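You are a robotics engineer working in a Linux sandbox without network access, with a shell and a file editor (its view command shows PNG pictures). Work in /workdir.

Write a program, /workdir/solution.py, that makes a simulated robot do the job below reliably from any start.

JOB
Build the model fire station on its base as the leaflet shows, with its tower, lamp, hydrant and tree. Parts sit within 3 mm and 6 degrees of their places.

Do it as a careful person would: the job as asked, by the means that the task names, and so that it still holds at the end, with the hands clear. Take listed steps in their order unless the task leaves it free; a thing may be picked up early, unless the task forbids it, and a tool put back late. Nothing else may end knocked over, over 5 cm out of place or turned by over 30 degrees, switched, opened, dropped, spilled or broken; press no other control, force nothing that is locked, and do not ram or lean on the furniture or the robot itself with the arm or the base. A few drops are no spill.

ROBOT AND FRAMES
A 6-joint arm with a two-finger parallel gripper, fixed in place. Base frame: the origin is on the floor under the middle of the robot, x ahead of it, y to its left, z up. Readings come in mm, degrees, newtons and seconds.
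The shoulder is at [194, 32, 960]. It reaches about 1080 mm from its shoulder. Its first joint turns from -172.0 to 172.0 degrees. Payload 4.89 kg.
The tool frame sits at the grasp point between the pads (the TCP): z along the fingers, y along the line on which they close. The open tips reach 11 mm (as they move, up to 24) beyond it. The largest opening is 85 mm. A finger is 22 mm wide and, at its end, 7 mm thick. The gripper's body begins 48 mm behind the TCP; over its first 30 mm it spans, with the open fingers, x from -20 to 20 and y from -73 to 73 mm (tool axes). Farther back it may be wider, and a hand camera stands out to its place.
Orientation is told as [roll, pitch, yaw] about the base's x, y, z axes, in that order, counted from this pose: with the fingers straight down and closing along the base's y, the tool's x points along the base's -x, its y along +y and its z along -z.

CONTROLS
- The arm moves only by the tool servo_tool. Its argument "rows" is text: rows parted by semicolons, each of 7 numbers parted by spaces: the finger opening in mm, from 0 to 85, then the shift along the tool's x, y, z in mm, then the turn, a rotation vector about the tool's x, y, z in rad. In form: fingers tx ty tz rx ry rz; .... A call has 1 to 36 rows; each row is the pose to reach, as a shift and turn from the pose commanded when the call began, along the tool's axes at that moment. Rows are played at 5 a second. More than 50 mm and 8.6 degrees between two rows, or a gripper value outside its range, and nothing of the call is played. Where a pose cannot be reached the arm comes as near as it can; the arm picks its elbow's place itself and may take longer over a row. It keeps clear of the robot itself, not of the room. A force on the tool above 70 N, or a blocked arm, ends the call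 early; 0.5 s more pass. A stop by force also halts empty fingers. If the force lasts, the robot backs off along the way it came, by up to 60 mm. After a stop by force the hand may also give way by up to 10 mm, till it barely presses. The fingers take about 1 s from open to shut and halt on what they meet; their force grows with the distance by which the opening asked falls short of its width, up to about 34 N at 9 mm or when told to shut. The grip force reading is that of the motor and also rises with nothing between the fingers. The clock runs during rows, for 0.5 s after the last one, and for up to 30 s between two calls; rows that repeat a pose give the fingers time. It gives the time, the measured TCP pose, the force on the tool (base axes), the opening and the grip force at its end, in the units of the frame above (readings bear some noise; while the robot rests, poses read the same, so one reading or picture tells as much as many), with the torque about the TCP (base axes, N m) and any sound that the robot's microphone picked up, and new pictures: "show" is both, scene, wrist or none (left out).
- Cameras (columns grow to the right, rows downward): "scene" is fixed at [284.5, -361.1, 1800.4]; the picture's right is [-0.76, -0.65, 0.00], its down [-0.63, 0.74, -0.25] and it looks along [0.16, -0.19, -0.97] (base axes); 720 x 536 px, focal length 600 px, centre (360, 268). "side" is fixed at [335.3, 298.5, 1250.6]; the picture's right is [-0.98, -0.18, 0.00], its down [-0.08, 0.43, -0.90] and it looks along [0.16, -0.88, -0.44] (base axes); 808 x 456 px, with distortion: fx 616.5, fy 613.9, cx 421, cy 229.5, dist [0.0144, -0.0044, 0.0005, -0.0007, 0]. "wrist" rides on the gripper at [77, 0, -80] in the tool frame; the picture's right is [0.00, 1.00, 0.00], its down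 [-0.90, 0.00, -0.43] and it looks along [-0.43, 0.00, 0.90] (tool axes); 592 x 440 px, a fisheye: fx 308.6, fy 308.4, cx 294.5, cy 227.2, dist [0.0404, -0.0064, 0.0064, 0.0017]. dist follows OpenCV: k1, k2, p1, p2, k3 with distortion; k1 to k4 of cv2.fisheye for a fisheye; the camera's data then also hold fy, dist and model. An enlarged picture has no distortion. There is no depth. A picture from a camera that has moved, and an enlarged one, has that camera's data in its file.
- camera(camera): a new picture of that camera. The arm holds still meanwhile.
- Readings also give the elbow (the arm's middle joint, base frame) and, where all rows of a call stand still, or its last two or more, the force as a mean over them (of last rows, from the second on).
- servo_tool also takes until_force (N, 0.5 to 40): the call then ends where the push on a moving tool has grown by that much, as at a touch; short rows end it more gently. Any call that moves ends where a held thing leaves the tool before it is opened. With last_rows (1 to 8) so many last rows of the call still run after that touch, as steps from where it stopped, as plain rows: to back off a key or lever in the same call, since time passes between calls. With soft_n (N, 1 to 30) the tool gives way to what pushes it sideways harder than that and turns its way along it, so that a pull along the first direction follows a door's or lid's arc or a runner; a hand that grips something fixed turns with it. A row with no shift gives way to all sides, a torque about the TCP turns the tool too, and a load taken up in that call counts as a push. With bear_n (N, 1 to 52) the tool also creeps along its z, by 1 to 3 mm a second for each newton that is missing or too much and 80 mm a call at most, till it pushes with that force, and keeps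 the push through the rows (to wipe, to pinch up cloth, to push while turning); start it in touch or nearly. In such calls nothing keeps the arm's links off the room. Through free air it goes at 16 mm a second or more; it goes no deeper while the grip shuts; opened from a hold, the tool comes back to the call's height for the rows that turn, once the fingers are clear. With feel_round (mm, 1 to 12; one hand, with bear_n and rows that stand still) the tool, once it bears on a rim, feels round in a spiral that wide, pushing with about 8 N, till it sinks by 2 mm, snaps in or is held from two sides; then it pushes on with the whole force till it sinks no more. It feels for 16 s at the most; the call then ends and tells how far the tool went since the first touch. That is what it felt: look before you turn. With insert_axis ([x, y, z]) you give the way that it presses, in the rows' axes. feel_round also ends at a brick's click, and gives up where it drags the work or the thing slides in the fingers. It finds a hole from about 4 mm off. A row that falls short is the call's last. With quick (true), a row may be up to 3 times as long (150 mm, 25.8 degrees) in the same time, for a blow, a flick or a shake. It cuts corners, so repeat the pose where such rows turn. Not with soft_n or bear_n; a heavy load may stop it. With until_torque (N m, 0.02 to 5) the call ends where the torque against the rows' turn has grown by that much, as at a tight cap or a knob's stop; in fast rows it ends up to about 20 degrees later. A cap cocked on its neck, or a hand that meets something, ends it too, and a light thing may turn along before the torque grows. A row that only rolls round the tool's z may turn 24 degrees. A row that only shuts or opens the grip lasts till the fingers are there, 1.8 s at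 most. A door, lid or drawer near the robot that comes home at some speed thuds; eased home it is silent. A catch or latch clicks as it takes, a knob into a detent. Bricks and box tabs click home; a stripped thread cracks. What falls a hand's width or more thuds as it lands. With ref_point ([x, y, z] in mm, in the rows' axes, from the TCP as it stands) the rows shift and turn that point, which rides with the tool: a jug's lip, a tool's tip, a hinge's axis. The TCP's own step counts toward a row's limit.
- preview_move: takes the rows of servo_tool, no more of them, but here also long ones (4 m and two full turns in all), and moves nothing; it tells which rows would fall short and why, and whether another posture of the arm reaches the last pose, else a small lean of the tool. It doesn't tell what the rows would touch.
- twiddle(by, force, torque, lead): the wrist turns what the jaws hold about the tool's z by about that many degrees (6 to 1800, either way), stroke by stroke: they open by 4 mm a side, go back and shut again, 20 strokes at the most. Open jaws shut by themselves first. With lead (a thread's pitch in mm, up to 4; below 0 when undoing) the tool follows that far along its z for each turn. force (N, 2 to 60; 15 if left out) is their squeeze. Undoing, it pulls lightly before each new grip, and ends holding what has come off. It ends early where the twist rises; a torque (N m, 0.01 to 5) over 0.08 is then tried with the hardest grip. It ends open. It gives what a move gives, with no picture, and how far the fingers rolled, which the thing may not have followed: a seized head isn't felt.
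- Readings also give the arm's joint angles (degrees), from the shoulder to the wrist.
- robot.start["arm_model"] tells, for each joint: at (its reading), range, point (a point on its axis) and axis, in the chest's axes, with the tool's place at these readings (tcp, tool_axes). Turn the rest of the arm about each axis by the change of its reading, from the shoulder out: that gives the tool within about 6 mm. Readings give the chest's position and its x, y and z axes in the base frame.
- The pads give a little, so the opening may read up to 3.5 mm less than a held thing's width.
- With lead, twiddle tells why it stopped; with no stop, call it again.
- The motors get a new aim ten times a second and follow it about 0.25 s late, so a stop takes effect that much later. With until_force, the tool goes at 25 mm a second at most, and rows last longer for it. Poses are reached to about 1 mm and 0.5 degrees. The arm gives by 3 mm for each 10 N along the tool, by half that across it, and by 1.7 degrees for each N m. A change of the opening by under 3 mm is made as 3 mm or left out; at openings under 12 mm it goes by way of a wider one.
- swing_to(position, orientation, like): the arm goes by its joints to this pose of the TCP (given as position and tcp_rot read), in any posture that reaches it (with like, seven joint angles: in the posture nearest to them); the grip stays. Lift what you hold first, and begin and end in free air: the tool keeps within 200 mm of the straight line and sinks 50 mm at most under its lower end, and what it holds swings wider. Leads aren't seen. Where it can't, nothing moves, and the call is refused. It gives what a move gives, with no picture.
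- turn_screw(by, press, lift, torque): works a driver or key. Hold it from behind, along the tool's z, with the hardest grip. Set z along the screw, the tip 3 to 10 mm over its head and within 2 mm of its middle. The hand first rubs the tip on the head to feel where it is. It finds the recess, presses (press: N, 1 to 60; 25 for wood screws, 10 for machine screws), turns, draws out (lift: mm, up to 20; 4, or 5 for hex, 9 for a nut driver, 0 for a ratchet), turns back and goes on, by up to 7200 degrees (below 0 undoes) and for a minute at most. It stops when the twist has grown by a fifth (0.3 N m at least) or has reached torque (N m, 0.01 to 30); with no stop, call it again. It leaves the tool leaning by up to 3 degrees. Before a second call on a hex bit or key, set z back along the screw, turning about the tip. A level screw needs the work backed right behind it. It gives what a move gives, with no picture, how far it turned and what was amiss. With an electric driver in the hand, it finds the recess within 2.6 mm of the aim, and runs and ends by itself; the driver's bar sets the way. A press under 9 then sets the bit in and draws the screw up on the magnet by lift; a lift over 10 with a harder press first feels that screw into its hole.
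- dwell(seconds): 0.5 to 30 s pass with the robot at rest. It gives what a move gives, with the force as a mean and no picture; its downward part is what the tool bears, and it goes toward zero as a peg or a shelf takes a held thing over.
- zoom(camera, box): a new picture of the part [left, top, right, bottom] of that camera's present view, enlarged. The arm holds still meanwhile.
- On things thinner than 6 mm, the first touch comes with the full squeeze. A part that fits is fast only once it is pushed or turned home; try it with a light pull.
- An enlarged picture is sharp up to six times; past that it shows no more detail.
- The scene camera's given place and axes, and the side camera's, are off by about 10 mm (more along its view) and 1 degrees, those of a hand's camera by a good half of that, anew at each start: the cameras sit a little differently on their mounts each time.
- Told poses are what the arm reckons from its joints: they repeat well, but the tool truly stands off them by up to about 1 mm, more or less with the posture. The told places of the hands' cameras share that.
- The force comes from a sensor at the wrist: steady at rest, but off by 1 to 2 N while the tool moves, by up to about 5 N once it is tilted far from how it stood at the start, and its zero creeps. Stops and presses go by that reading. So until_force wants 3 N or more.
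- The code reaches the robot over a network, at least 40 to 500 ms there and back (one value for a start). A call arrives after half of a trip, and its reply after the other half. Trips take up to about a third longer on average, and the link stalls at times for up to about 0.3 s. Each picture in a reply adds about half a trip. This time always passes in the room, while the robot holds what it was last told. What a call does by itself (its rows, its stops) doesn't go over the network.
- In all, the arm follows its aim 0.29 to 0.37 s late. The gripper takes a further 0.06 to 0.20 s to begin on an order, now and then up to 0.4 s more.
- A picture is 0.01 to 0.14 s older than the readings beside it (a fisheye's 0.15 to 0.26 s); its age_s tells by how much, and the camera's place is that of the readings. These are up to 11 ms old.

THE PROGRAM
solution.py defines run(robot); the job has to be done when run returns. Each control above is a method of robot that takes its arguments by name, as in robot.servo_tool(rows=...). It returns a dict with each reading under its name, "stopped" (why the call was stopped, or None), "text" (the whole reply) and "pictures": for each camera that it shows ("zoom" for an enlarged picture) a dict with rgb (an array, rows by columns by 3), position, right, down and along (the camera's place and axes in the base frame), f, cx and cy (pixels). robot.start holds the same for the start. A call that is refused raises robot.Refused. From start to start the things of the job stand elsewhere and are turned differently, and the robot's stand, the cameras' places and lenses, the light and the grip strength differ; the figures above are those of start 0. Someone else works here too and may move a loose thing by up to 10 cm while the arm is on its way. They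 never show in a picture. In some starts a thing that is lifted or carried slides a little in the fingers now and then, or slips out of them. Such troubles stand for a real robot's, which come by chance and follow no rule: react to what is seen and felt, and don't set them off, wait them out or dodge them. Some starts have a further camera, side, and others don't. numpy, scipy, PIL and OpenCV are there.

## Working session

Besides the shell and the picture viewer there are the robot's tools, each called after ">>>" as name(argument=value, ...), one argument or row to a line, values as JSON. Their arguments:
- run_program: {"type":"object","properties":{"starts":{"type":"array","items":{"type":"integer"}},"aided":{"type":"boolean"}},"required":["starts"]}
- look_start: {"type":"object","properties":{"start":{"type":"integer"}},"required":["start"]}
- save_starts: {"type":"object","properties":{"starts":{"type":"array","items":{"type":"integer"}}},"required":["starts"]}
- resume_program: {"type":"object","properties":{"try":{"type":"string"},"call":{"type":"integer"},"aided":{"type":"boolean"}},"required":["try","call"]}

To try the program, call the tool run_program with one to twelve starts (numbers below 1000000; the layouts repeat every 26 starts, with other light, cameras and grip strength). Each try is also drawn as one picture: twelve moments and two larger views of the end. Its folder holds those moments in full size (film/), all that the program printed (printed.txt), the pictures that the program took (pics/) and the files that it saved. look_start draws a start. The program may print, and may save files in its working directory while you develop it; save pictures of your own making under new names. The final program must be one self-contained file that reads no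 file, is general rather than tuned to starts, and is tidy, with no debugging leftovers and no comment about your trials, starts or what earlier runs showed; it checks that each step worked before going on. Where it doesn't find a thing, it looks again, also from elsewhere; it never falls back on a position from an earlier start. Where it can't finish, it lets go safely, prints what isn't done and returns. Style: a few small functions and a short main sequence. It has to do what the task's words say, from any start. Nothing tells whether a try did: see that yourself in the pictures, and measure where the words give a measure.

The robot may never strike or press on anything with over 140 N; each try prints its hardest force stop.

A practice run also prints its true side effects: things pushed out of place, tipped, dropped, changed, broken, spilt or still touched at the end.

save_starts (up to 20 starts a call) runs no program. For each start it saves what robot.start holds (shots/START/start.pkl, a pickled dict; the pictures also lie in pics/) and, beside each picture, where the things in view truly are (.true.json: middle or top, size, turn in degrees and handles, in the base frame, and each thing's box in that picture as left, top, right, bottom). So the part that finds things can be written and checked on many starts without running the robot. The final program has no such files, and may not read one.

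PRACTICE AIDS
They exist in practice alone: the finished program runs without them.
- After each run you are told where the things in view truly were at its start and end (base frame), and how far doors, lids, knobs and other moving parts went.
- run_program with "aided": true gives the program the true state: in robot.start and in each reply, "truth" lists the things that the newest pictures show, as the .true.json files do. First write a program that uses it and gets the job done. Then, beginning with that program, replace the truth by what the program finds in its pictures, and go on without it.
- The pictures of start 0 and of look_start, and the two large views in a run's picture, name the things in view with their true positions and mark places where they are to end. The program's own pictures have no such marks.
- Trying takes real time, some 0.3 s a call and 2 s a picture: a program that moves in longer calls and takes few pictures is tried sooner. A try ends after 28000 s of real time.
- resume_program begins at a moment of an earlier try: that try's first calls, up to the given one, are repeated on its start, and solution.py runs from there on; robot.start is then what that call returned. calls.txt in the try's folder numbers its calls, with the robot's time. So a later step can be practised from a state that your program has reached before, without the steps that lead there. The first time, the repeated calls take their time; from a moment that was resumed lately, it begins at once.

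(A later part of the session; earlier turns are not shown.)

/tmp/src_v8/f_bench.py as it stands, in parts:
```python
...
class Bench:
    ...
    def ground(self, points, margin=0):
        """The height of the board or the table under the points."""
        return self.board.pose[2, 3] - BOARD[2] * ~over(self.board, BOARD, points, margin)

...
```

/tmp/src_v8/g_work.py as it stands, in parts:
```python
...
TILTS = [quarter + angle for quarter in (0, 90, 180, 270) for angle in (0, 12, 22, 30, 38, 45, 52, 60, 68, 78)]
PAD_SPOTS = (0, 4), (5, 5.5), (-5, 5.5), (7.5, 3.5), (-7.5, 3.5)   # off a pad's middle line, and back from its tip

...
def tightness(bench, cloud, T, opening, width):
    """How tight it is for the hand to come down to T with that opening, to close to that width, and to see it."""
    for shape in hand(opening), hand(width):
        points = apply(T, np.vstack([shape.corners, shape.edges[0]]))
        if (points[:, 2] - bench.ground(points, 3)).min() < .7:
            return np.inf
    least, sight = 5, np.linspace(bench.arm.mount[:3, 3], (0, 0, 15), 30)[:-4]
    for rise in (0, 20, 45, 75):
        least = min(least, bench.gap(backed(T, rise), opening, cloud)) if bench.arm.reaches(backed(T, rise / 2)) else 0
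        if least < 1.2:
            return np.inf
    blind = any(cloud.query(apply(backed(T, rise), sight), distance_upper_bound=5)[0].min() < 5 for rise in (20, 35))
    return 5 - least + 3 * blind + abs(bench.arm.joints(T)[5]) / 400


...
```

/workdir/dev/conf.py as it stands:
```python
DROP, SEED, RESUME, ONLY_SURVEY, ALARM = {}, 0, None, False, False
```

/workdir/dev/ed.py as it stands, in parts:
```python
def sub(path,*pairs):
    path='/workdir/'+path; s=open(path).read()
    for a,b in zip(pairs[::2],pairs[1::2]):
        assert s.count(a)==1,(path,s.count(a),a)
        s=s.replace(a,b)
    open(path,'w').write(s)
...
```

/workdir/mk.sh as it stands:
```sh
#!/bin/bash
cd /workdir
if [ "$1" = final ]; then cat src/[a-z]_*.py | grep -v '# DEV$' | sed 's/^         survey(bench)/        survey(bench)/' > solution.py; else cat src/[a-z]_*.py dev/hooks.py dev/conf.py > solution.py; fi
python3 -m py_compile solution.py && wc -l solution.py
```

```bash
cd /workdir/dev && python3 - <<'EOF'
from ed import *
sub('src/g_work.py',
'''(7.5, 3.5), (-7.5, 3.5)   #''','''(8, 3), (-8, 3)   #''',
'''bench.ground(points, 3)).min() < .7:''','''bench.ground(points, 3)).min() < .4:''')
EOF
ls ../runs/046_start328/k*.pkl | tr '\n' ' '; time python3 t15.py 045_start328/k0370.pkl 045_start328/k0384.pkl 046_start328/k0{390,421,453,481,513,563,591,619,647}.pkl | grep -v "push would"; grep -n "hydrant" ../runs/046_start354/log.txt | grep -v "stock\|known" | cut -c1-220
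```

```text
../runs/046_start328/k0026.pkl ../runs/046_start328/k0329.pkl ../runs/046_start328/k0390.pkl ../runs/046_start328/k0421.pkl ../runs/046_start328/k0453.pkl ../runs/046_start328/k0481.pkl ../runs/046_start328/k0513.pkl ../runs/046_start328/k0555.pkl ../runs/046_start328/k0563.pkl ../runs/046_start328/k0591.pkl ../runs/046_start328/k0619.pkl ../runs/046_start328/k0647.pkl ../runs/046_start328/k0676.pkl ../runs/046_start328/k0725.pkl ../runs/046_start328/k0775.pkl 045_start328/k0370.pkl hydrant 0.7551988681937026 (417.61 -292.53 745.87 | 91.00 -0.00 -90.19)
    stop 7s ('hydrant', 'cost 9.4', ('(-20.50 0.00 19.19 | 180.00 45.00 180.00)', 36, '(479.44 33.45 754.10 | 0.00 0.00 -75.00)'))
045_start328/k0384.pkl hydrant 0.712192400091048 (418.25 -293.06 745.72 | 91.00 -0.00 -88.93)
    stop 7s ('hydrant', 'cost 9.4', ('(-20.50 0.00 19.19 | 180.00 45.00 180.00)', 36, '(479.44 33.45 754.10 | 0.00 0.00 -75.00)'))
046_start328/k0390.pkl hydrant 0.7263487883485533 (417.55 -292.62 744.81 | -86.02 1.28 89.51)
    stop 7s ('hydrant', 'cost 8.8', ('(-19.23 0.00 21.62 | 180.00 38.00 180.00)', 36, '(479.01 -546.43 754.17 | 0.00 0.00 -75.00)'))
046_start328/k0421.pkl hydrant 0.8369930330832822 (479.05 -555.66 753.84 | 180.00 -89.00 89.00)
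    stop 7s ('hydrant', 'cost 9.5', ('(-20.50 0.00 19.19 | 180.00 45.00 180.00)', 36, '(479.01 -546.43 754.17 | 0.00 0.00 0.00)'))
046_start328/k0453.pkl hydrant 0.8263119062890115 (478.71 -555.21 753.92 | 180.00 -89.00 90.24)
    stop 7s ('hydrant', 'cost 9.5', ('(-20.50 0.00 19.19 | 180.00 45.00 180.00)', 36, '(479.01 -546.43 754.17 | 0.00 0.00 0.00)'))
046_start328/k0481.pkl hydrant 0.8332638906771411 (479.77 -555.05 753.84 | 180.00 -89.00 89.86)
    stop 7s ('hydrant', 'cost 9.5', ('(-20.50 0.00 19.19 | 180.00 45.00 180.00)', 36, '(479.01 -546.43 754.17 | 0.00 0.00 0.00)'))
046_start328/k0513.pkl hydrant 0.8015836162022456 (479.66 -554.65 753.16 | 46.70 -88.54 -136.87)
    stop 7s ('hydrant', 'cost 9.0', ('(20.50 0.00 19.19 | 180.00 -45.00 180.00)', 36, '(479.01 -546.43 754.17 | 0.00 0.00 -150.00)'))
046_start328/k0563.pkl hydrant 0.8079926568494522 (469.80 -546.31 753.89 | -180.00 89.00 178.29)
    stop 7s ('hydrant', 'cost 9.2', ('(-20.50 0.00 19.19 | 180.00 45.00 180.00)', 36, '(479.01 -546.43 754.17 | 0.00 0.00 0.00)'))
046_start328/k0591.pkl hydrant 0.8089611832876211 (478.49 -556.10 753.89 | -180.00 -89.00 90.01)
    stop 6s ('hydrant', 'cost 9.5', ('(-20.50 0.00 19.19 | 180.00 45.00 180.00)', 36, '(479.01 -546.43 754.17 | 0.00 0.00 0.00)'))
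046_start328/k0619.pkl hydrant 0.8249993526053614 (479.13 -554.78 753.84 | 180.00 -89.00 90.68)
    stop 7s ('hydrant', 'cost 9.5', ('(-20.50 0.00 19.19 | 180.00 45.00 180.00)', 36, '(479.01 -546.43 754.17 | 0.00 0.00 0.00)'))
046_start328/k0647.pkl hydrant 0.8310799130481861 (478.94 -554.83 753.83 | 180.00 -89.00 89.61)
    stop 7s ('hydrant', 'cost 9.5', ('(-20.50 0.00 19.19 | 180.00 45.00 180.00)', 36, '(479.01 -546.43 754.17 | 0.00 0.00 0.00)'))
52:[25 80] find hydrant 6 0.66 False
70:[25 80] find hydrant 6 0.55 False
90:[25 80] find hydrant 6 0.55 ('(415.45 -293.46 749.36 | 133.57 41.47 -59.40)', 'TRUE-est [0.8 0.3 1. ] tilt 89')
383:[476 1443] find hydrant 2 0.78 ('(417.93 -293.37 746.68 | 92.00 59.98 -88.96)', 'TRUE-est [-0.4  0.3 -0.5] tilt 89')
385:[481 1461] find hydrant 4 0.73 ('(417.62 -292.94 744.99 | 88.37 59.66 -91.63)', 'TRUE-est [-0.1 -0.1  0.9] tilt 89')
386:[481 1461] plan hydrant cost inf None
387:[481 1461] plan hydrant cost inf None
388:[481 1461] plan hydrant cost inf None
389:[481 1461] plan hydrant cost 3.2 ('(20.50 0.00 17.50 | 0.00 -90.00 0.00)', 36, '(479.68 -555.82 755.14 | 180.00 -89.00 90.00)')
391:[486 1488] measure hydrant (0.02 0.07 0.04 | -0.06 -0.01 -0.00) 0.92 TRUE-est [-0.1 -0.1  0.9] tilt 89
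393:[491 1497] measure hydrant (0.17 0.03 -0.04 | -0.02 -0.18 -0.00) 0.89 TRUE-est [-0.1 -0.2  0.9] tilt 89
400:[509 1545] find hydrant 2 0.94 ('(479.52 -550.35 748.58 | -0.00 -0.00 9.63)', 'TRUE-est [-0.5  0.4 -0.1] tilt 0')
401:[509 1545] plan hydrant cost 6.0 ('(7.49 0.00 28.54 | 180.00 -22.00 180.00)', 36, '(726.49 -327.14 768.56 | -0.00 -0.00 -28.10)')
403:[514 1571] measure hydrant (-0.35 -0.11 0.00 | -0.00 0.01 0.00) 1.00 TRUE-est [-0.5  0.4 -0.1] tilt 0
405:[519 1580] measure hydrant (-0.57 0.25 0.06 | -0.04 0.21 -0.04) 0.97 TRUE-est [-0.2  0.2 -0.1] tilt 0
410:[531 1612] measure hydrant (-0.33 0.18 -0.05 | 0.04 -0.03 0.08) 1.00 TRUE-est [-0.4  0.5 -0.2] tilt 0
real	1m24.791s
user	1m24.324s
sys	0m0.141s
```

```bash
cd /workdir/dev && python3 - <<'EOF'
from ed import *
sub('src/g_work.py',
'''bench.ground(points, 3)).min() < .4:''','''bench.ground(points, 3)).min() < .5:''')
EOF
time python3 t15.py 045_start328/k0370.pkl 045_start328/k0384.pkl 046_start328/k0{390,421,453,513,563,647}.pkl | grep -v "push would"; cat ../src/d_vision.py
```

```text
045_start328/k0370.pkl hydrant 0.7551988681937026 (417.61 -292.53 745.87 | 91.00 -0.00 -90.19)
    stop 8s ('hydrant', 'cost 9.4', ('(-19.23 0.00 21.62 | 180.00 38.00 180.00)', 36, '(479.08 -546.55 754.10 | 0.00 0.00 -75.00)'))
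045_start328/k0384.pkl hydrant 0.712192400091048 (418.25 -293.06 745.72 | 91.00 -0.00 -88.93)
    stop 7s ('hydrant', 'cost 9.4', ('(-19.23 0.00 21.62 | 180.00 38.00 180.00)', 36, '(479.08 -546.55 754.10 | 0.00 0.00 -75.00)'))
046_start328/k0390.pkl hydrant 0.7263487883485533 (417.55 -292.62 744.81 | -86.02 1.28 89.51)
    stop 8s ('hydrant', 'cost 8.8', ('(-19.23 0.00 21.62 | 180.00 38.00 180.00)', 36, '(479.01 -546.43 754.17 | 0.00 0.00 -75.00)'))
046_start328/k0421.pkl hydrant 0.8369930330832822 (479.05 -555.66 753.84 | 180.00 -89.00 89.00)
    stop 8s ('hydrant', 'cost 9.6', ('(-19.23 0.00 21.62 | 180.00 38.00 180.00)', 36, '(479.01 -546.43 754.17 | 0.00 0.00 -75.00)'))
046_start328/k0453.pkl hydrant 0.8263119062890115 (478.71 -555.21 753.92 | 180.00 -89.00 90.24)
    stop 7s ('hydrant', 'cost 9.6', ('(-19.23 0.00 21.62 | 180.00 38.00 180.00)', 36, '(479.01 -546.43 754.17 | 0.00 0.00 -75.00)'))
046_start328/k0513.pkl hydrant 0.801911871204751 (479.65 -554.65 753.14 | 43.75 -88.61 -133.95)
    stop 7s ('hydrant', 'cost 9.3', ('(-19.23 0.00 21.62 | 180.00 38.00 180.00)', 36, '(479.01 -546.43 754.17 | 0.00 0.00 -75.00)'))
046_start328/k0563.pkl hydrant 0.8037251865928434 (469.80 -546.30 753.90 | -180.00 89.00 178.22)
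    stop 7s ('hydrant', 'cost 9.3', ('(-19.23 0.00 21.62 | 180.00 38.00 180.00)', 36, '(479.01 -546.43 754.17 | 0.00 0.00 -75.00)'))
046_start328/k0647.pkl hydrant 0.8305020119950632 (478.94 -554.83 753.84 | 180.00 -89.00 89.62)
    stop 7s ('hydrant', 'cost 9.6', ('(-19.23 0.00 21.62 | 180.00 38.00 180.00)', 36, '(479.01 -546.43 754.17 | 0.00 0.00 -75.00)'))


# ---------------------------------------------------------------- pictures

PALETTE = {   # log(red / green), log(blue / green) and log(brightness) with the board as grey, and their spreads
    "dark": (0, 0, 3.8, .04, .05, .4), "road": (.02, -.01, 4.46, .03, .04, .2),
    "slate": (-.07, .06, 4.5, .025, .035, .3), "paving": (.03, -.08, 4.9, .02, .03, .25),
    "white": (.01, -.05, 5.05, .02, .03, .45), "table": (.04, -.115, 5.15, .03, .04, .25),
    "cream": (.05, -.16, 4.9, .03, .06, .45), "tan": (.2, -.35, 4.6, .06, .1, .4),
    "brown": (.23, -.25, 3.8, .05, .08, .3), "brick": (.44, -.22, 4.35, .16, .09, .4),
    "red": (1.05, -.17, 4.5, .25, .18, .5), "yellow": (.19, -1.1, 4.9, .07, .4, .45),
    "green": (-.4, -.63, 4.3, .08, .12, .35), "lawn": (-.23, -.55, 4.6, .06, .1, .25),
    "teal": (-.58, -.14, 4.55, .12, .06, .35), "blue": (-.35, .33, 4.4, .14, .1, .4)}


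def likeness(rgb, dtype=np.float32):
    """For each colour of the palette, from 0 to 1, how well it explains the pixels beside the one that does best."""
    red, green, blue = np.moveaxis(np.log(rgb + 4), -1, 0)
    features = red - green, blue - green, np.maximum(np.maximum(red, green), blue)
    misfits = [4 + sum(((f - c[k]) / c[k + 3]) ** 2 for k, f in enumerate(features)) for c in PALETTE.values()]
    least = functools.reduce(np.minimum, misfits)
    return {colour: dtype((least / misfit) ** 2) for colour, misfit in zip(PALETTE, misfits)}


def suits(colours, likenesses):
    """The likeness of each row of pixels to the colour named for that row."""
    result = np.zeros_like(likenesses["dark"])
    for colour in set(colours) & set(PALETTE):
        result[colours == colour] = likenesses[colour][colours == colour]
    return result


def akin(own, colour):
    """Whether a solid of its own colour may pass for that colour."""
    if own not in PALETTE:
        return own == "printed"
    one, two = np.array([PALETTE[own], PALETTE[colour]])
    return all(abs(one - two)[:3] < 1.6 * (one + two)[3:])


def in_sight(eye, points, screens):
    """Which points are not behind one of the screens (shape, pose)."""
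    rays, depth = unit(points - eye), norm(points - eye, axis=1)
    seen = np.ones(len(points), bool)
    for shape, T in screens:
        near = seen & (norm(np.cross(apply(T, shape.middle) - eye, rays), axis=1) < shape.radius)
        if near.any():
            seen[near] = shape.cast(apply(inv(T), eye), rays[near] @ T[:3, :3])[0] > depth[near] - 1.5
    return seen


class View:
    """An undistorted picture, the camera's pose, and where the hand was."""

    def __init__(self, picture, arm, gain, correction=np.eye(4), scale=1):
        self.pose = camera_pose(picture) @ correction
        self.f, self.centre = picture["f"] * scale, np.array([picture["cx"], picture["cy"]]) - .5
        self.image = cv2.GaussianBlur(np.float32(picture["rgb"] * gain), (0, 0), .9)
        self.hand = hand(round(arm.width)), arm.tool

    @property
    def eye(self):
        return self.pose[:3, 3]

    def likenesses(self):
        return likeness(self.image, np.float16)

    def pixels(self, points):
        local = (points - self.eye) @ self.pose[:3, :3]
        return np.float32(local[..., :2] / np.maximum(local[..., 2:], 1) * self.f + self.centre)

    def sample(self, points):
        return cv2.remap(self.image, self.pixels(points), None, cv2.INTER_LINEAR, borderMode=cv2.BORDER_REPLICATE)

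    def shows(self, points, things):
        """Which points are in the picture and not behind the hand or one of the things."""
        pixels = self.pixels(points)
        seen = ((pixels > 3) & (pixels < np.subtract(self.image.shape[1::-1], 4))).all(1)
        seen[seen] = in_sight(self.eye, points[seen], [self.hand] + [(t.shape, t.pose) for t in things])
        return seen

    def skin(self, shape, T, others):
        """What the picture holds where the shape should show, the colours due there, and the share not hidden."""
        points, normals, colours = shape.samples(400)
        points = apply(T, points)
        front = (normals @ T[:3, :3].T * unit(self.eye - points)).sum(1) * (colours != "dull") > .15
        front[front] = in_sight(self.eye, points[front], [(shape, T)])
        seen = front & self.shows(points, others)
        return self.sample(points[None])[0, seen], colours[seen], seen.sum() / max(1, front.sum())

    def evidence(self, colour, others, discount):
        """A map that is above 0 where the colour shows, else below; less so where known things explain or hide it."""
        hidden, explained = np.zeros((2, *self.image.shape[:2]), np.uint8)
        for shape, T in [self.hand] + [(t.shape, t.pose) for t in others]:
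            for own, corners in shape.solids:
                (length, _, height), corners = np.ptp(corners, axis=0), apply(T, corners)
                backdrop = length > 200 or height < 1
                if ((corners - self.eye) @ self.pose[:3, 2]).min() > 1:
                    outline = cv2.convexHull(np.int32(self.pixels(corners)))
                    for mask in itertools.compress((hidden, explained), (not backdrop, akin(own, colour))):
                        cv2.polylines(cv2.fillConvexPoly(mask, outline, 1), [outline], True, 1, 4)
        found = np.float32(self.likenesses[colour]) - .45
        return np.float32(found * np.where(found > 0, 1 - discount * explained, 1 - .6 * hidden))


# ---------------------------------------------------------------- finding shapes in pictures

def anneal(merit, tries, steps, keep):
    """Breeds ever closer variants of the best tries; gives the best of all."""
    for scale in (1, .7, .45, .25, .12, .06):
        merits = np.concatenate([merit(tries[k:k + 600]) for k in range(0, len(tries), 600)])
        best = tries[np.argsort(-merits)[:keep]]
        tries = np.vstack([best, RANDOM.choice(best, 500) + RANDOM.normal(size=(500, len(steps))) * steps * scale])
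    return tries[np.argmax(merit(tries))]


def search(shape, views, others, floor, allowed, rest=np.eye(4), tilt=0, discount=1):
    """By colours alone, the rough pose of a shape that rests that way on the floor; or None.
    It may lean by up to tilt degrees, and be propped up by as many millimetres."""
    def unpack(tries):
        """A try is x, y, the rise above the floor and three angles."""
        return (tries[..., :3] + UP * (floor(tries[..., :3]) + height)[..., None],
                Rotation.from_euler("XYZ", tries[..., 3:], degrees=True).as_matrix())

    def merit(tries):
        (middles, turns), total = unpack(tries), np.zeros(len(tries))
        at, facing = points @ turns.transpose(0, 2, 1) + middles[:, None], normals @ turns.transpose(0, 2, 1)
        for view, evidence in zip(views, maps):
            sight = view.eye - middles
            pixels, area = view.pixels(at), (facing @ sight[..., None])[..., 0].clip(0)
            for name in names:
                found = cv2.remap(evidence[name], np.ascontiguousarray(pixels[:, colours == name]), None, 0)
                total += (found * area[:, colours == name]).sum(1) / norm(sight, axis=1) ** 3 / found.shape[1] ** .5
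        return total - (~allowed(middles) | (abs(tries[:, 2]) > tilt))

    points, normals, colours = shape.samples(160)
    rest = rest @ pose(-shape.middle)
    points, normals, height = apply(rest, points), normals @ rest[:3, :3].T, -apply(rest, shape.corners)[:, 2].min()
    names = sorted(sorted(set(colours) & set(PALETTE)), key=lambda name: -np.sum(colours == name))
    maps, seeds = [{name: view.evidence(name, others, discount) for name in names} for view in views], []
    for view, evidence in zip(views, maps):
        pixels = (np.argwhere(cv2.blur(evidence[names[0]], (3, 3)) > .35)[:, ::-1] - view.centre) / view.f
        rays = np.c_[pixels, np.ones(len(pixels))] @ view.pose[:3, :3].T
        rise = RANDOM.uniform(0, tilt, (len(pixels), 1))
        spots = view.eye + rays * (floor(view.eye) + height + rise - view.eye[2]) / rays[:, 2:]
        seeds.append(np.c_[spots[:, :2], rise])
    seeds, count = np.vstack(seeds)[allowed(np.vstack(seeds))], 2500 + 50 * tilt
    if len(seeds):
        tries = np.c_[RANDOM.choice(seeds, count), RANDOM.uniform(-1, 1, (count, 3)) * (tilt, tilt, 180)]
        T, steps = np.eye(4), [shape.radius / 5] * 2 + [min(tilt, 15)] * 3 + [12]
        T[:3, 3], T[:3, :3] = unpack(anneal(merit, tries, steps, 25))
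        return T @ rest


def slopes(frame, points, across):
    """How far each point goes across its edge for a shift and a turn in the frame."""
    return np.c_[across @ frame[:3, :3], np.cross(points - frame[:3, 3], across) @ frame[:3, :3]]


class Edges:
    """For each point of a shape's outline, how much a line across it looks like that edge, step by step."""
    STEPS = np.arange(-14, 15)

    def __init__(self, shape, T, views, others, reach):
        rows = [self.scan(shape, T, view, others, reach) for view in views]
        self.points, self.across, self.step, self.by_camera, g, suited = map(np.concatenate, zip(*rows))
        peaks = (g >= np.roll(g, 1, 1)) & (g > np.roll(g, -1, 1)) & (g > 2) & (abs(self.STEPS) < 13)
        self.contrast, self.strength = g, peaks * g / (g + 6) * (.15 + .85 * suited)

    def scan(self, shape, T, view, others, reach):
        points, along, left, right = shape.outline(apply(inv(T), view.eye))
        seen = view.shows(apply(T, points), others)
        points, along, left, right = apply(T, points[seen]), along[seen] @ T[:3, :3].T, left[seen], right[seen]
        across, pixel = unit(np.cross(points - view.eye, along)), norm(points - view.eye, axis=1) / view.f
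        step = np.maximum(reach / 12, pixel / 2)
        lines = points[:, None] + (step[:, None] * self.STEPS)[..., None] * across[:, None]
        contrast = suited = np.ones(lines.shape[:2])
        if seen.any():
            rgb = sum(view.sample(lines + (k * pixel[:, None] * along)[:, None]) for k in (-1.5, 0, 1.5)) / 3
            contrast, likenesses = 2 * norm(np.gradient(rgb, axis=1), axis=2), likeness(rgb)
            for own, other, anchor in ((left, right, 4), (right, left, 0)):
                side = np.where((own == "")[:, None], 1 - .7 * suits(other, likenesses), suits(own, likenesses))
                suited = suited * cv2.filter2D(side, -1, (np.arange(5) != anchor)[None] / 4, anchor=(anchor, 0))
        by_lens = -((points - view.eye) @ view.pose[:3, 2]) * (across @ view.pose[:3, 2])
        return points, across, step, np.c_[-slopes(view.pose, points, across), by_lens], contrast, suited

    def nearest(self, expected):
        """The offset of the edge that best suits each expected one, and its weight."""
        reach = np.maximum(.8, 3 * self.step)
        near = np.exp(-((self.step[:, None] * self.STEPS - expected[:, None]) / reach[:, None]) ** 2)
        rows, best = np.arange(len(near)), (self.strength * near).argmax(1)
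        a, b, c = (self.contrast[rows, best + k] for k in (-1, 0, 1))
        offset = (self.STEPS[best] + np.clip((a - c) / (a - 2 * b + c - 1e-6), -1, 1) / 2) * self.step
        return offset, self.strength[rows, best] / (1 + (2 * (offset - expected) / reach) ** 2) ** 2

    def best_change(self, slope, doubt):
        """The change of pose, within about the doubt, that lays most of the outline on edges."""
        strength = cv2.GaussianBlur(self.strength, (7, 1), 1)
        rows = RANDOM.permutation(len(strength))[:600]

        def merit(tries):
            bins = np.clip(np.rint(tries @ slope[rows].T / self.step[rows]).astype(int) + 14, 0, 28)
            return strength[rows, bins].sum(1) * np.exp(-((tries / doubt) ** 2).sum(1) / 100)

        steps = np.minimum(doubt, 4 * np.median(self.step) / np.sqrt((slope ** 2).mean(0) + 1e-9))
        return anneal(merit, np.zeros((1, len(doubt))), steps, 8)


def spread(x, y, z, roll, pitch, yaw):
    return np.r_[x, y, z, np.radians([roll, pitch, yaw])] + 1e-6


def fit(shape, T, views, others, doubt, reach, pivot=None, camera_doubt=(1e-7,) * 7):
    """The pose near T at which the shape's outline lies on the pictures' edges, and how well it does (0 to 1).
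    doubt tells how far T may be off about the pivot, or else about its middle.
    With camera_doubt (mount and lens), the views are corrected too."""
    frame = pose(apply(T, shape.middle)) if pivot is None else pivot
    doubt, total, quality = np.r_[doubt, camera_doubt], np.zeros(13), 0
    for reach in [reach / 2.2 ** k for k in range(5) if reach / 2.2 ** k > 1.5] + [1, 1]:
        edges = Edges(shape, T, views, others, reach)
        if len(edges.points) < 8:
            return T, 0
        slope = np.c_[slopes(frame, edges.points, edges.across), edges.by_camera]
        x = edges.best_change(slope, doubt) if reach > 1 else np.zeros(13)
        for _ in range(6):
            offset, weight = edges.nearest(slope @ x)
            weighted = slope.T * weight / (.4 ** 2 + (2 * edges.step) ** 2)
            x = np.linalg.solve(weighted @ slope + np.diag(doubt ** -2), weighted @ offset - total / doubt ** 2)
        T, total, quality = frame @ twist(x[:6]) @ inv(frame) @ T, total + x, np.minimum(5 * weight, 1).mean()
        for view in views:
            view.pose, view.f = view.pose @ twist(x[6:12]), view.f * (1 + x[12])
    return T, quality


def colour_match(shape, T, views, others):
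    """How well the shape's colours show at this pose (0 to 1), and how much of it is in the best of the views."""
    rgb, colours, shown = zip(*(view.skin(shape, T, others) for view in views))
    match = suits(np.concatenate(colours), likeness(np.concatenate(rgb)))
    return match.sum() / max(1, len(match)), max(shown)
real	1m6.780s
user	1m5.521s
sys	0m0.214s
```

```bash
cd /workdir && grep -l "Stopped:" runs/04*/printed.txt; grep -l "Traceback" runs/04*/printed.txt; ./mk.sh final && grep -n "DEV\|log(\|shot(\|keep(\|fmt(\|STATE\|truth\|open(" solution.py; python3 -m pyflakes solution.py 2>&1 | head; awk 'length>120' solution.py; tail -32 solution.py; cat dev/hooks.py
```

```text
1358 solution.py
464:PALETTE = {   # log(red / green), log(blue / green) and log(brightness) with the board as grey, and their spreads
477:    red, green, blue = np.moveaxis(np.log(rgb + 4), -1, 0)
978:        return np.log(outer / inner).clip(-.3, .9).sum(1)
python3.13: No module named pyflakes
            return
    raise Trouble(f"the {part.name} does not stay in its place")


# ---------------------------------------------------------------- the job

def build(bench):
    """Works through the leaflet. After any trouble, and at the end, the whole board is looked over."""
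    for turn in range(30):
        try:
            if turn:
                bench.look_over((-25, 18, -18, 8)[turn % 4])
            missing = [part for part in bench.parts if not part.built]
            if not missing:
                return
            for part in missing:
                put_in(bench, part)
        except Trouble as trouble:
            print("Looking again:", trouble)
            bench.withdraw()


def run(robot):
    bench = Bench(robot)
    try:
        survey(bench)
        build(bench)
    except (Trouble, robot.Refused) as trouble:
        print("Stopped:", trouble)
        if bench.arm.holding:
            bench.withdraw()
    print("Not done:", ", ".join(part.name for part in bench.parts if not part.built) or "nothing")


# DEV hooks
import warnings; warnings.filterwarnings("ignore", "Gimbal")
STATE = {"truth": {}, "reply": None, "n": 0, "rounds": 7}
NAMES = {"base": "diorama base", "long wall": "long brick wall", "left wall": "short brick wall", "right wall": "short brick wall", "left door": "red bay door", "right door": "red bay door", "name wall": "name wall", "roof": "station roof", "tower": "hose tower", "belfry": "belfry", "spire": "green spire", "tree": "model tree", "hydrant": "hydrant", "lamp": "street lamp", "board": "black work board"}
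def fmt(T): return '(%.2f %.2f %.2f | %.2f %.2f %.2f)' % (*T[:3, 3], *Rotation.from_matrix(T[:3, :3]).as_euler('xyz', degrees=True))
def log(*a):
    STATE["upset"] = a[0] == "TROUBLE" or (STATE.get("upset") and a[0] != "gripped")
    with open("log.txt", "a") as f: print("[%d %.0f]" % (STATE["n"], STATE.get("clock", 0)), *a, file=f)
def last():
    r = STATE["reply"]
    return [(r["stopped"] or "")[:40]] + [l for l in r["text"].split("\n") if "sound" in l or "heard" in l or "click" in l]
def off(part):
    c = [np.array(t["centre"]) - apply(part.pose, part.shape.middle) for t in STATE.get("now", []) if t["name"] == NAMES[part.name]]
    t = [t for t in STATE.get("now", []) if t["name"] == NAMES[part.name]]
    if not c: return ""
    i = np.argmin(norm(c, axis=1))
    return "TRUE-est %s tilt %s" % (c[i].round(1), t[i]["tilt"])
def shot(view, things, bench):
    im = np.uint8(np.clip(view.image, 0, 255))
    for t in things:
        P = apply(t.pose, t.shape.outline(apply(inv(t.pose), view.eye))[0]); P = P[view.shows(P, bench.things(t))]
        for p in view.pixels(P): cv2.circle(im, tuple(int(v) for v in np.round(p * 16)), 12, (0, 255, 0), -1, cv2.LINE_AA, 4)
    cv2.imwrite("s%04d_%s.jpg" % (STATE["n"], things[-1].name.replace(" ", "")), im[:, :, ::-1])
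def keep(bench, thing, views):
    import pickle
    if thing is None or thing.pose is None or lean(thing.pose) > 10 or STATE.get("upset"):
        V = [dict(pose=v.pose, f=v.f, centre=v.centre, tool=v.hand[1], png=cv2.imencode(".png", np.uint8(np.clip(v.image + .5, 0, 255)))[1]) for v in views]
        pickle.dump(dict(thing=thing and thing.name, views=V, board=bench.board.pose, truth=STATE.get("now"), holders=[f.pose for f in bench.fixtures if f.name == "holder"], shoulder=bench.arm.shoulder,
                         poses={t.name: (t.pose, t.built) for t in [bench.base] + bench.parts}), open("k%04d.pkl" % STATE["n"], "wb"))
class Spy:
    def __init__(s, robot):
        s.r, s.start, s.Refused = robot, robot.start, robot.Refused; s.note(robot.start)
        if RESUME: s.start = {**robot.start, **RESUME["start"], "pictures": {**robot.servo_tool(rows="85 0 0 0 0 0 0", show="both")["pictures"]}}; globals()["DICE"] = np.random.default_rng(SEED); return
        global DICE; DICE = np.random.default_rng(int(robot.start["pictures"]["scene"]["rgb"].sum()) + SEED)
    def note(s, r):
        STATE["reply"] = r; STATE["clock"] = r.get("clock", STATE.get("clock"))
        if r.get("truth"):
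            STATE["now"] = r["truth"]
            for t in r["truth"]: STATE["truth"][t["name"], tuple(t["centre"])] = t
        import json
        with open("replies.txt", "a") as f: f.write(json.dumps({"n": STATE["n"], **{k: v for k, v in r.items() if k != "pictures"}}, default=lambda a: np.asarray(a).tolist()) + "\n")
        return r
    def __getattr__(s, name):
        def call(**k):
            STATE["n"] += 1; STATE["zooms"] = STATE.get("zooms", 0) + (name == "zoom")
            if name == "servo_tool" and STATE.pop("drop", 0):
                rows = k["rows"].split(";"); at = DICE.integers(1, max(2, len(rows) - 3))
                k["rows"] = ";".join(rows[:at] + [" ".join(["%.1f" % min(85, float(r.split()[0]) + 22)] + r.split()[1:]) for r in rows[at:at + 4]])
                return s.note({**s.r.servo_tool(**k), "stopped": "test drop"})
            return s.note(getattr(s.r, name)(**k))
        return call
_travel, _carry = Arm.travel, carry
def travel(self, goal, need, step):
    STATE["drop"] = step < 20 and STATE.pop("doomed", 0)
    _travel(self, goal, need, step)
def carry(bench, part, *a):
    STATE["doomed"] = part.tries == 0 and DICE.random() < DROP.get(part.name, DROP.get("*", 0))
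    _carry(bench, part, *a)
Arm.travel = travel
_put_in = put_in
def put_in(bench, part):
    if STATE.pop("first", 0) or give_up(bench, 0): raise Trouble("resumed or done")
    try: _put_in(bench, part)
    except Trouble:
        part.fails = getattr(part, "fails", 0) + 1
        if part.fails > 4 or part.tries > 8:
            log("GIVEN UP", part.name); print("GIVEN UP", part.name)
            bench.parts = [p for p in bench.parts if p is not part and p.on is not part and p.on.on is not part]
            bench.fixtures += [part] * (part.pose is not None); part.built = True
        raise
def give_up(bench, turn):
    return ONLY_SURVEY or bool(RESUME) and all(p.built for p in bench.parts if p.name in RESUME["until"])
def resumed(bench):
    if not RESUME: return False
    R = RESUME; bench.gain, bench.correction, bench.scale = np.array(R["gain"]), pose(R["cal"][:3], *R["cal"][3:6]), R["cal"][6]
    bench.board.pose = bench.leaflet.pose = np.array(R["board"]); bench.fixtures += [make_holder(np.array(T)) for T in R["holders"]]
    for t in [bench.base] + bench.parts:
        T, t.built = R["poses"].get(t.name, (None, True)); t.pose = T and np.array(T); t.tries = int(t.name in R["until"])
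    bench.parts = [p for p in bench.parts if p.name in R["poses"]]; STATE["first"] = 1
    return True
```

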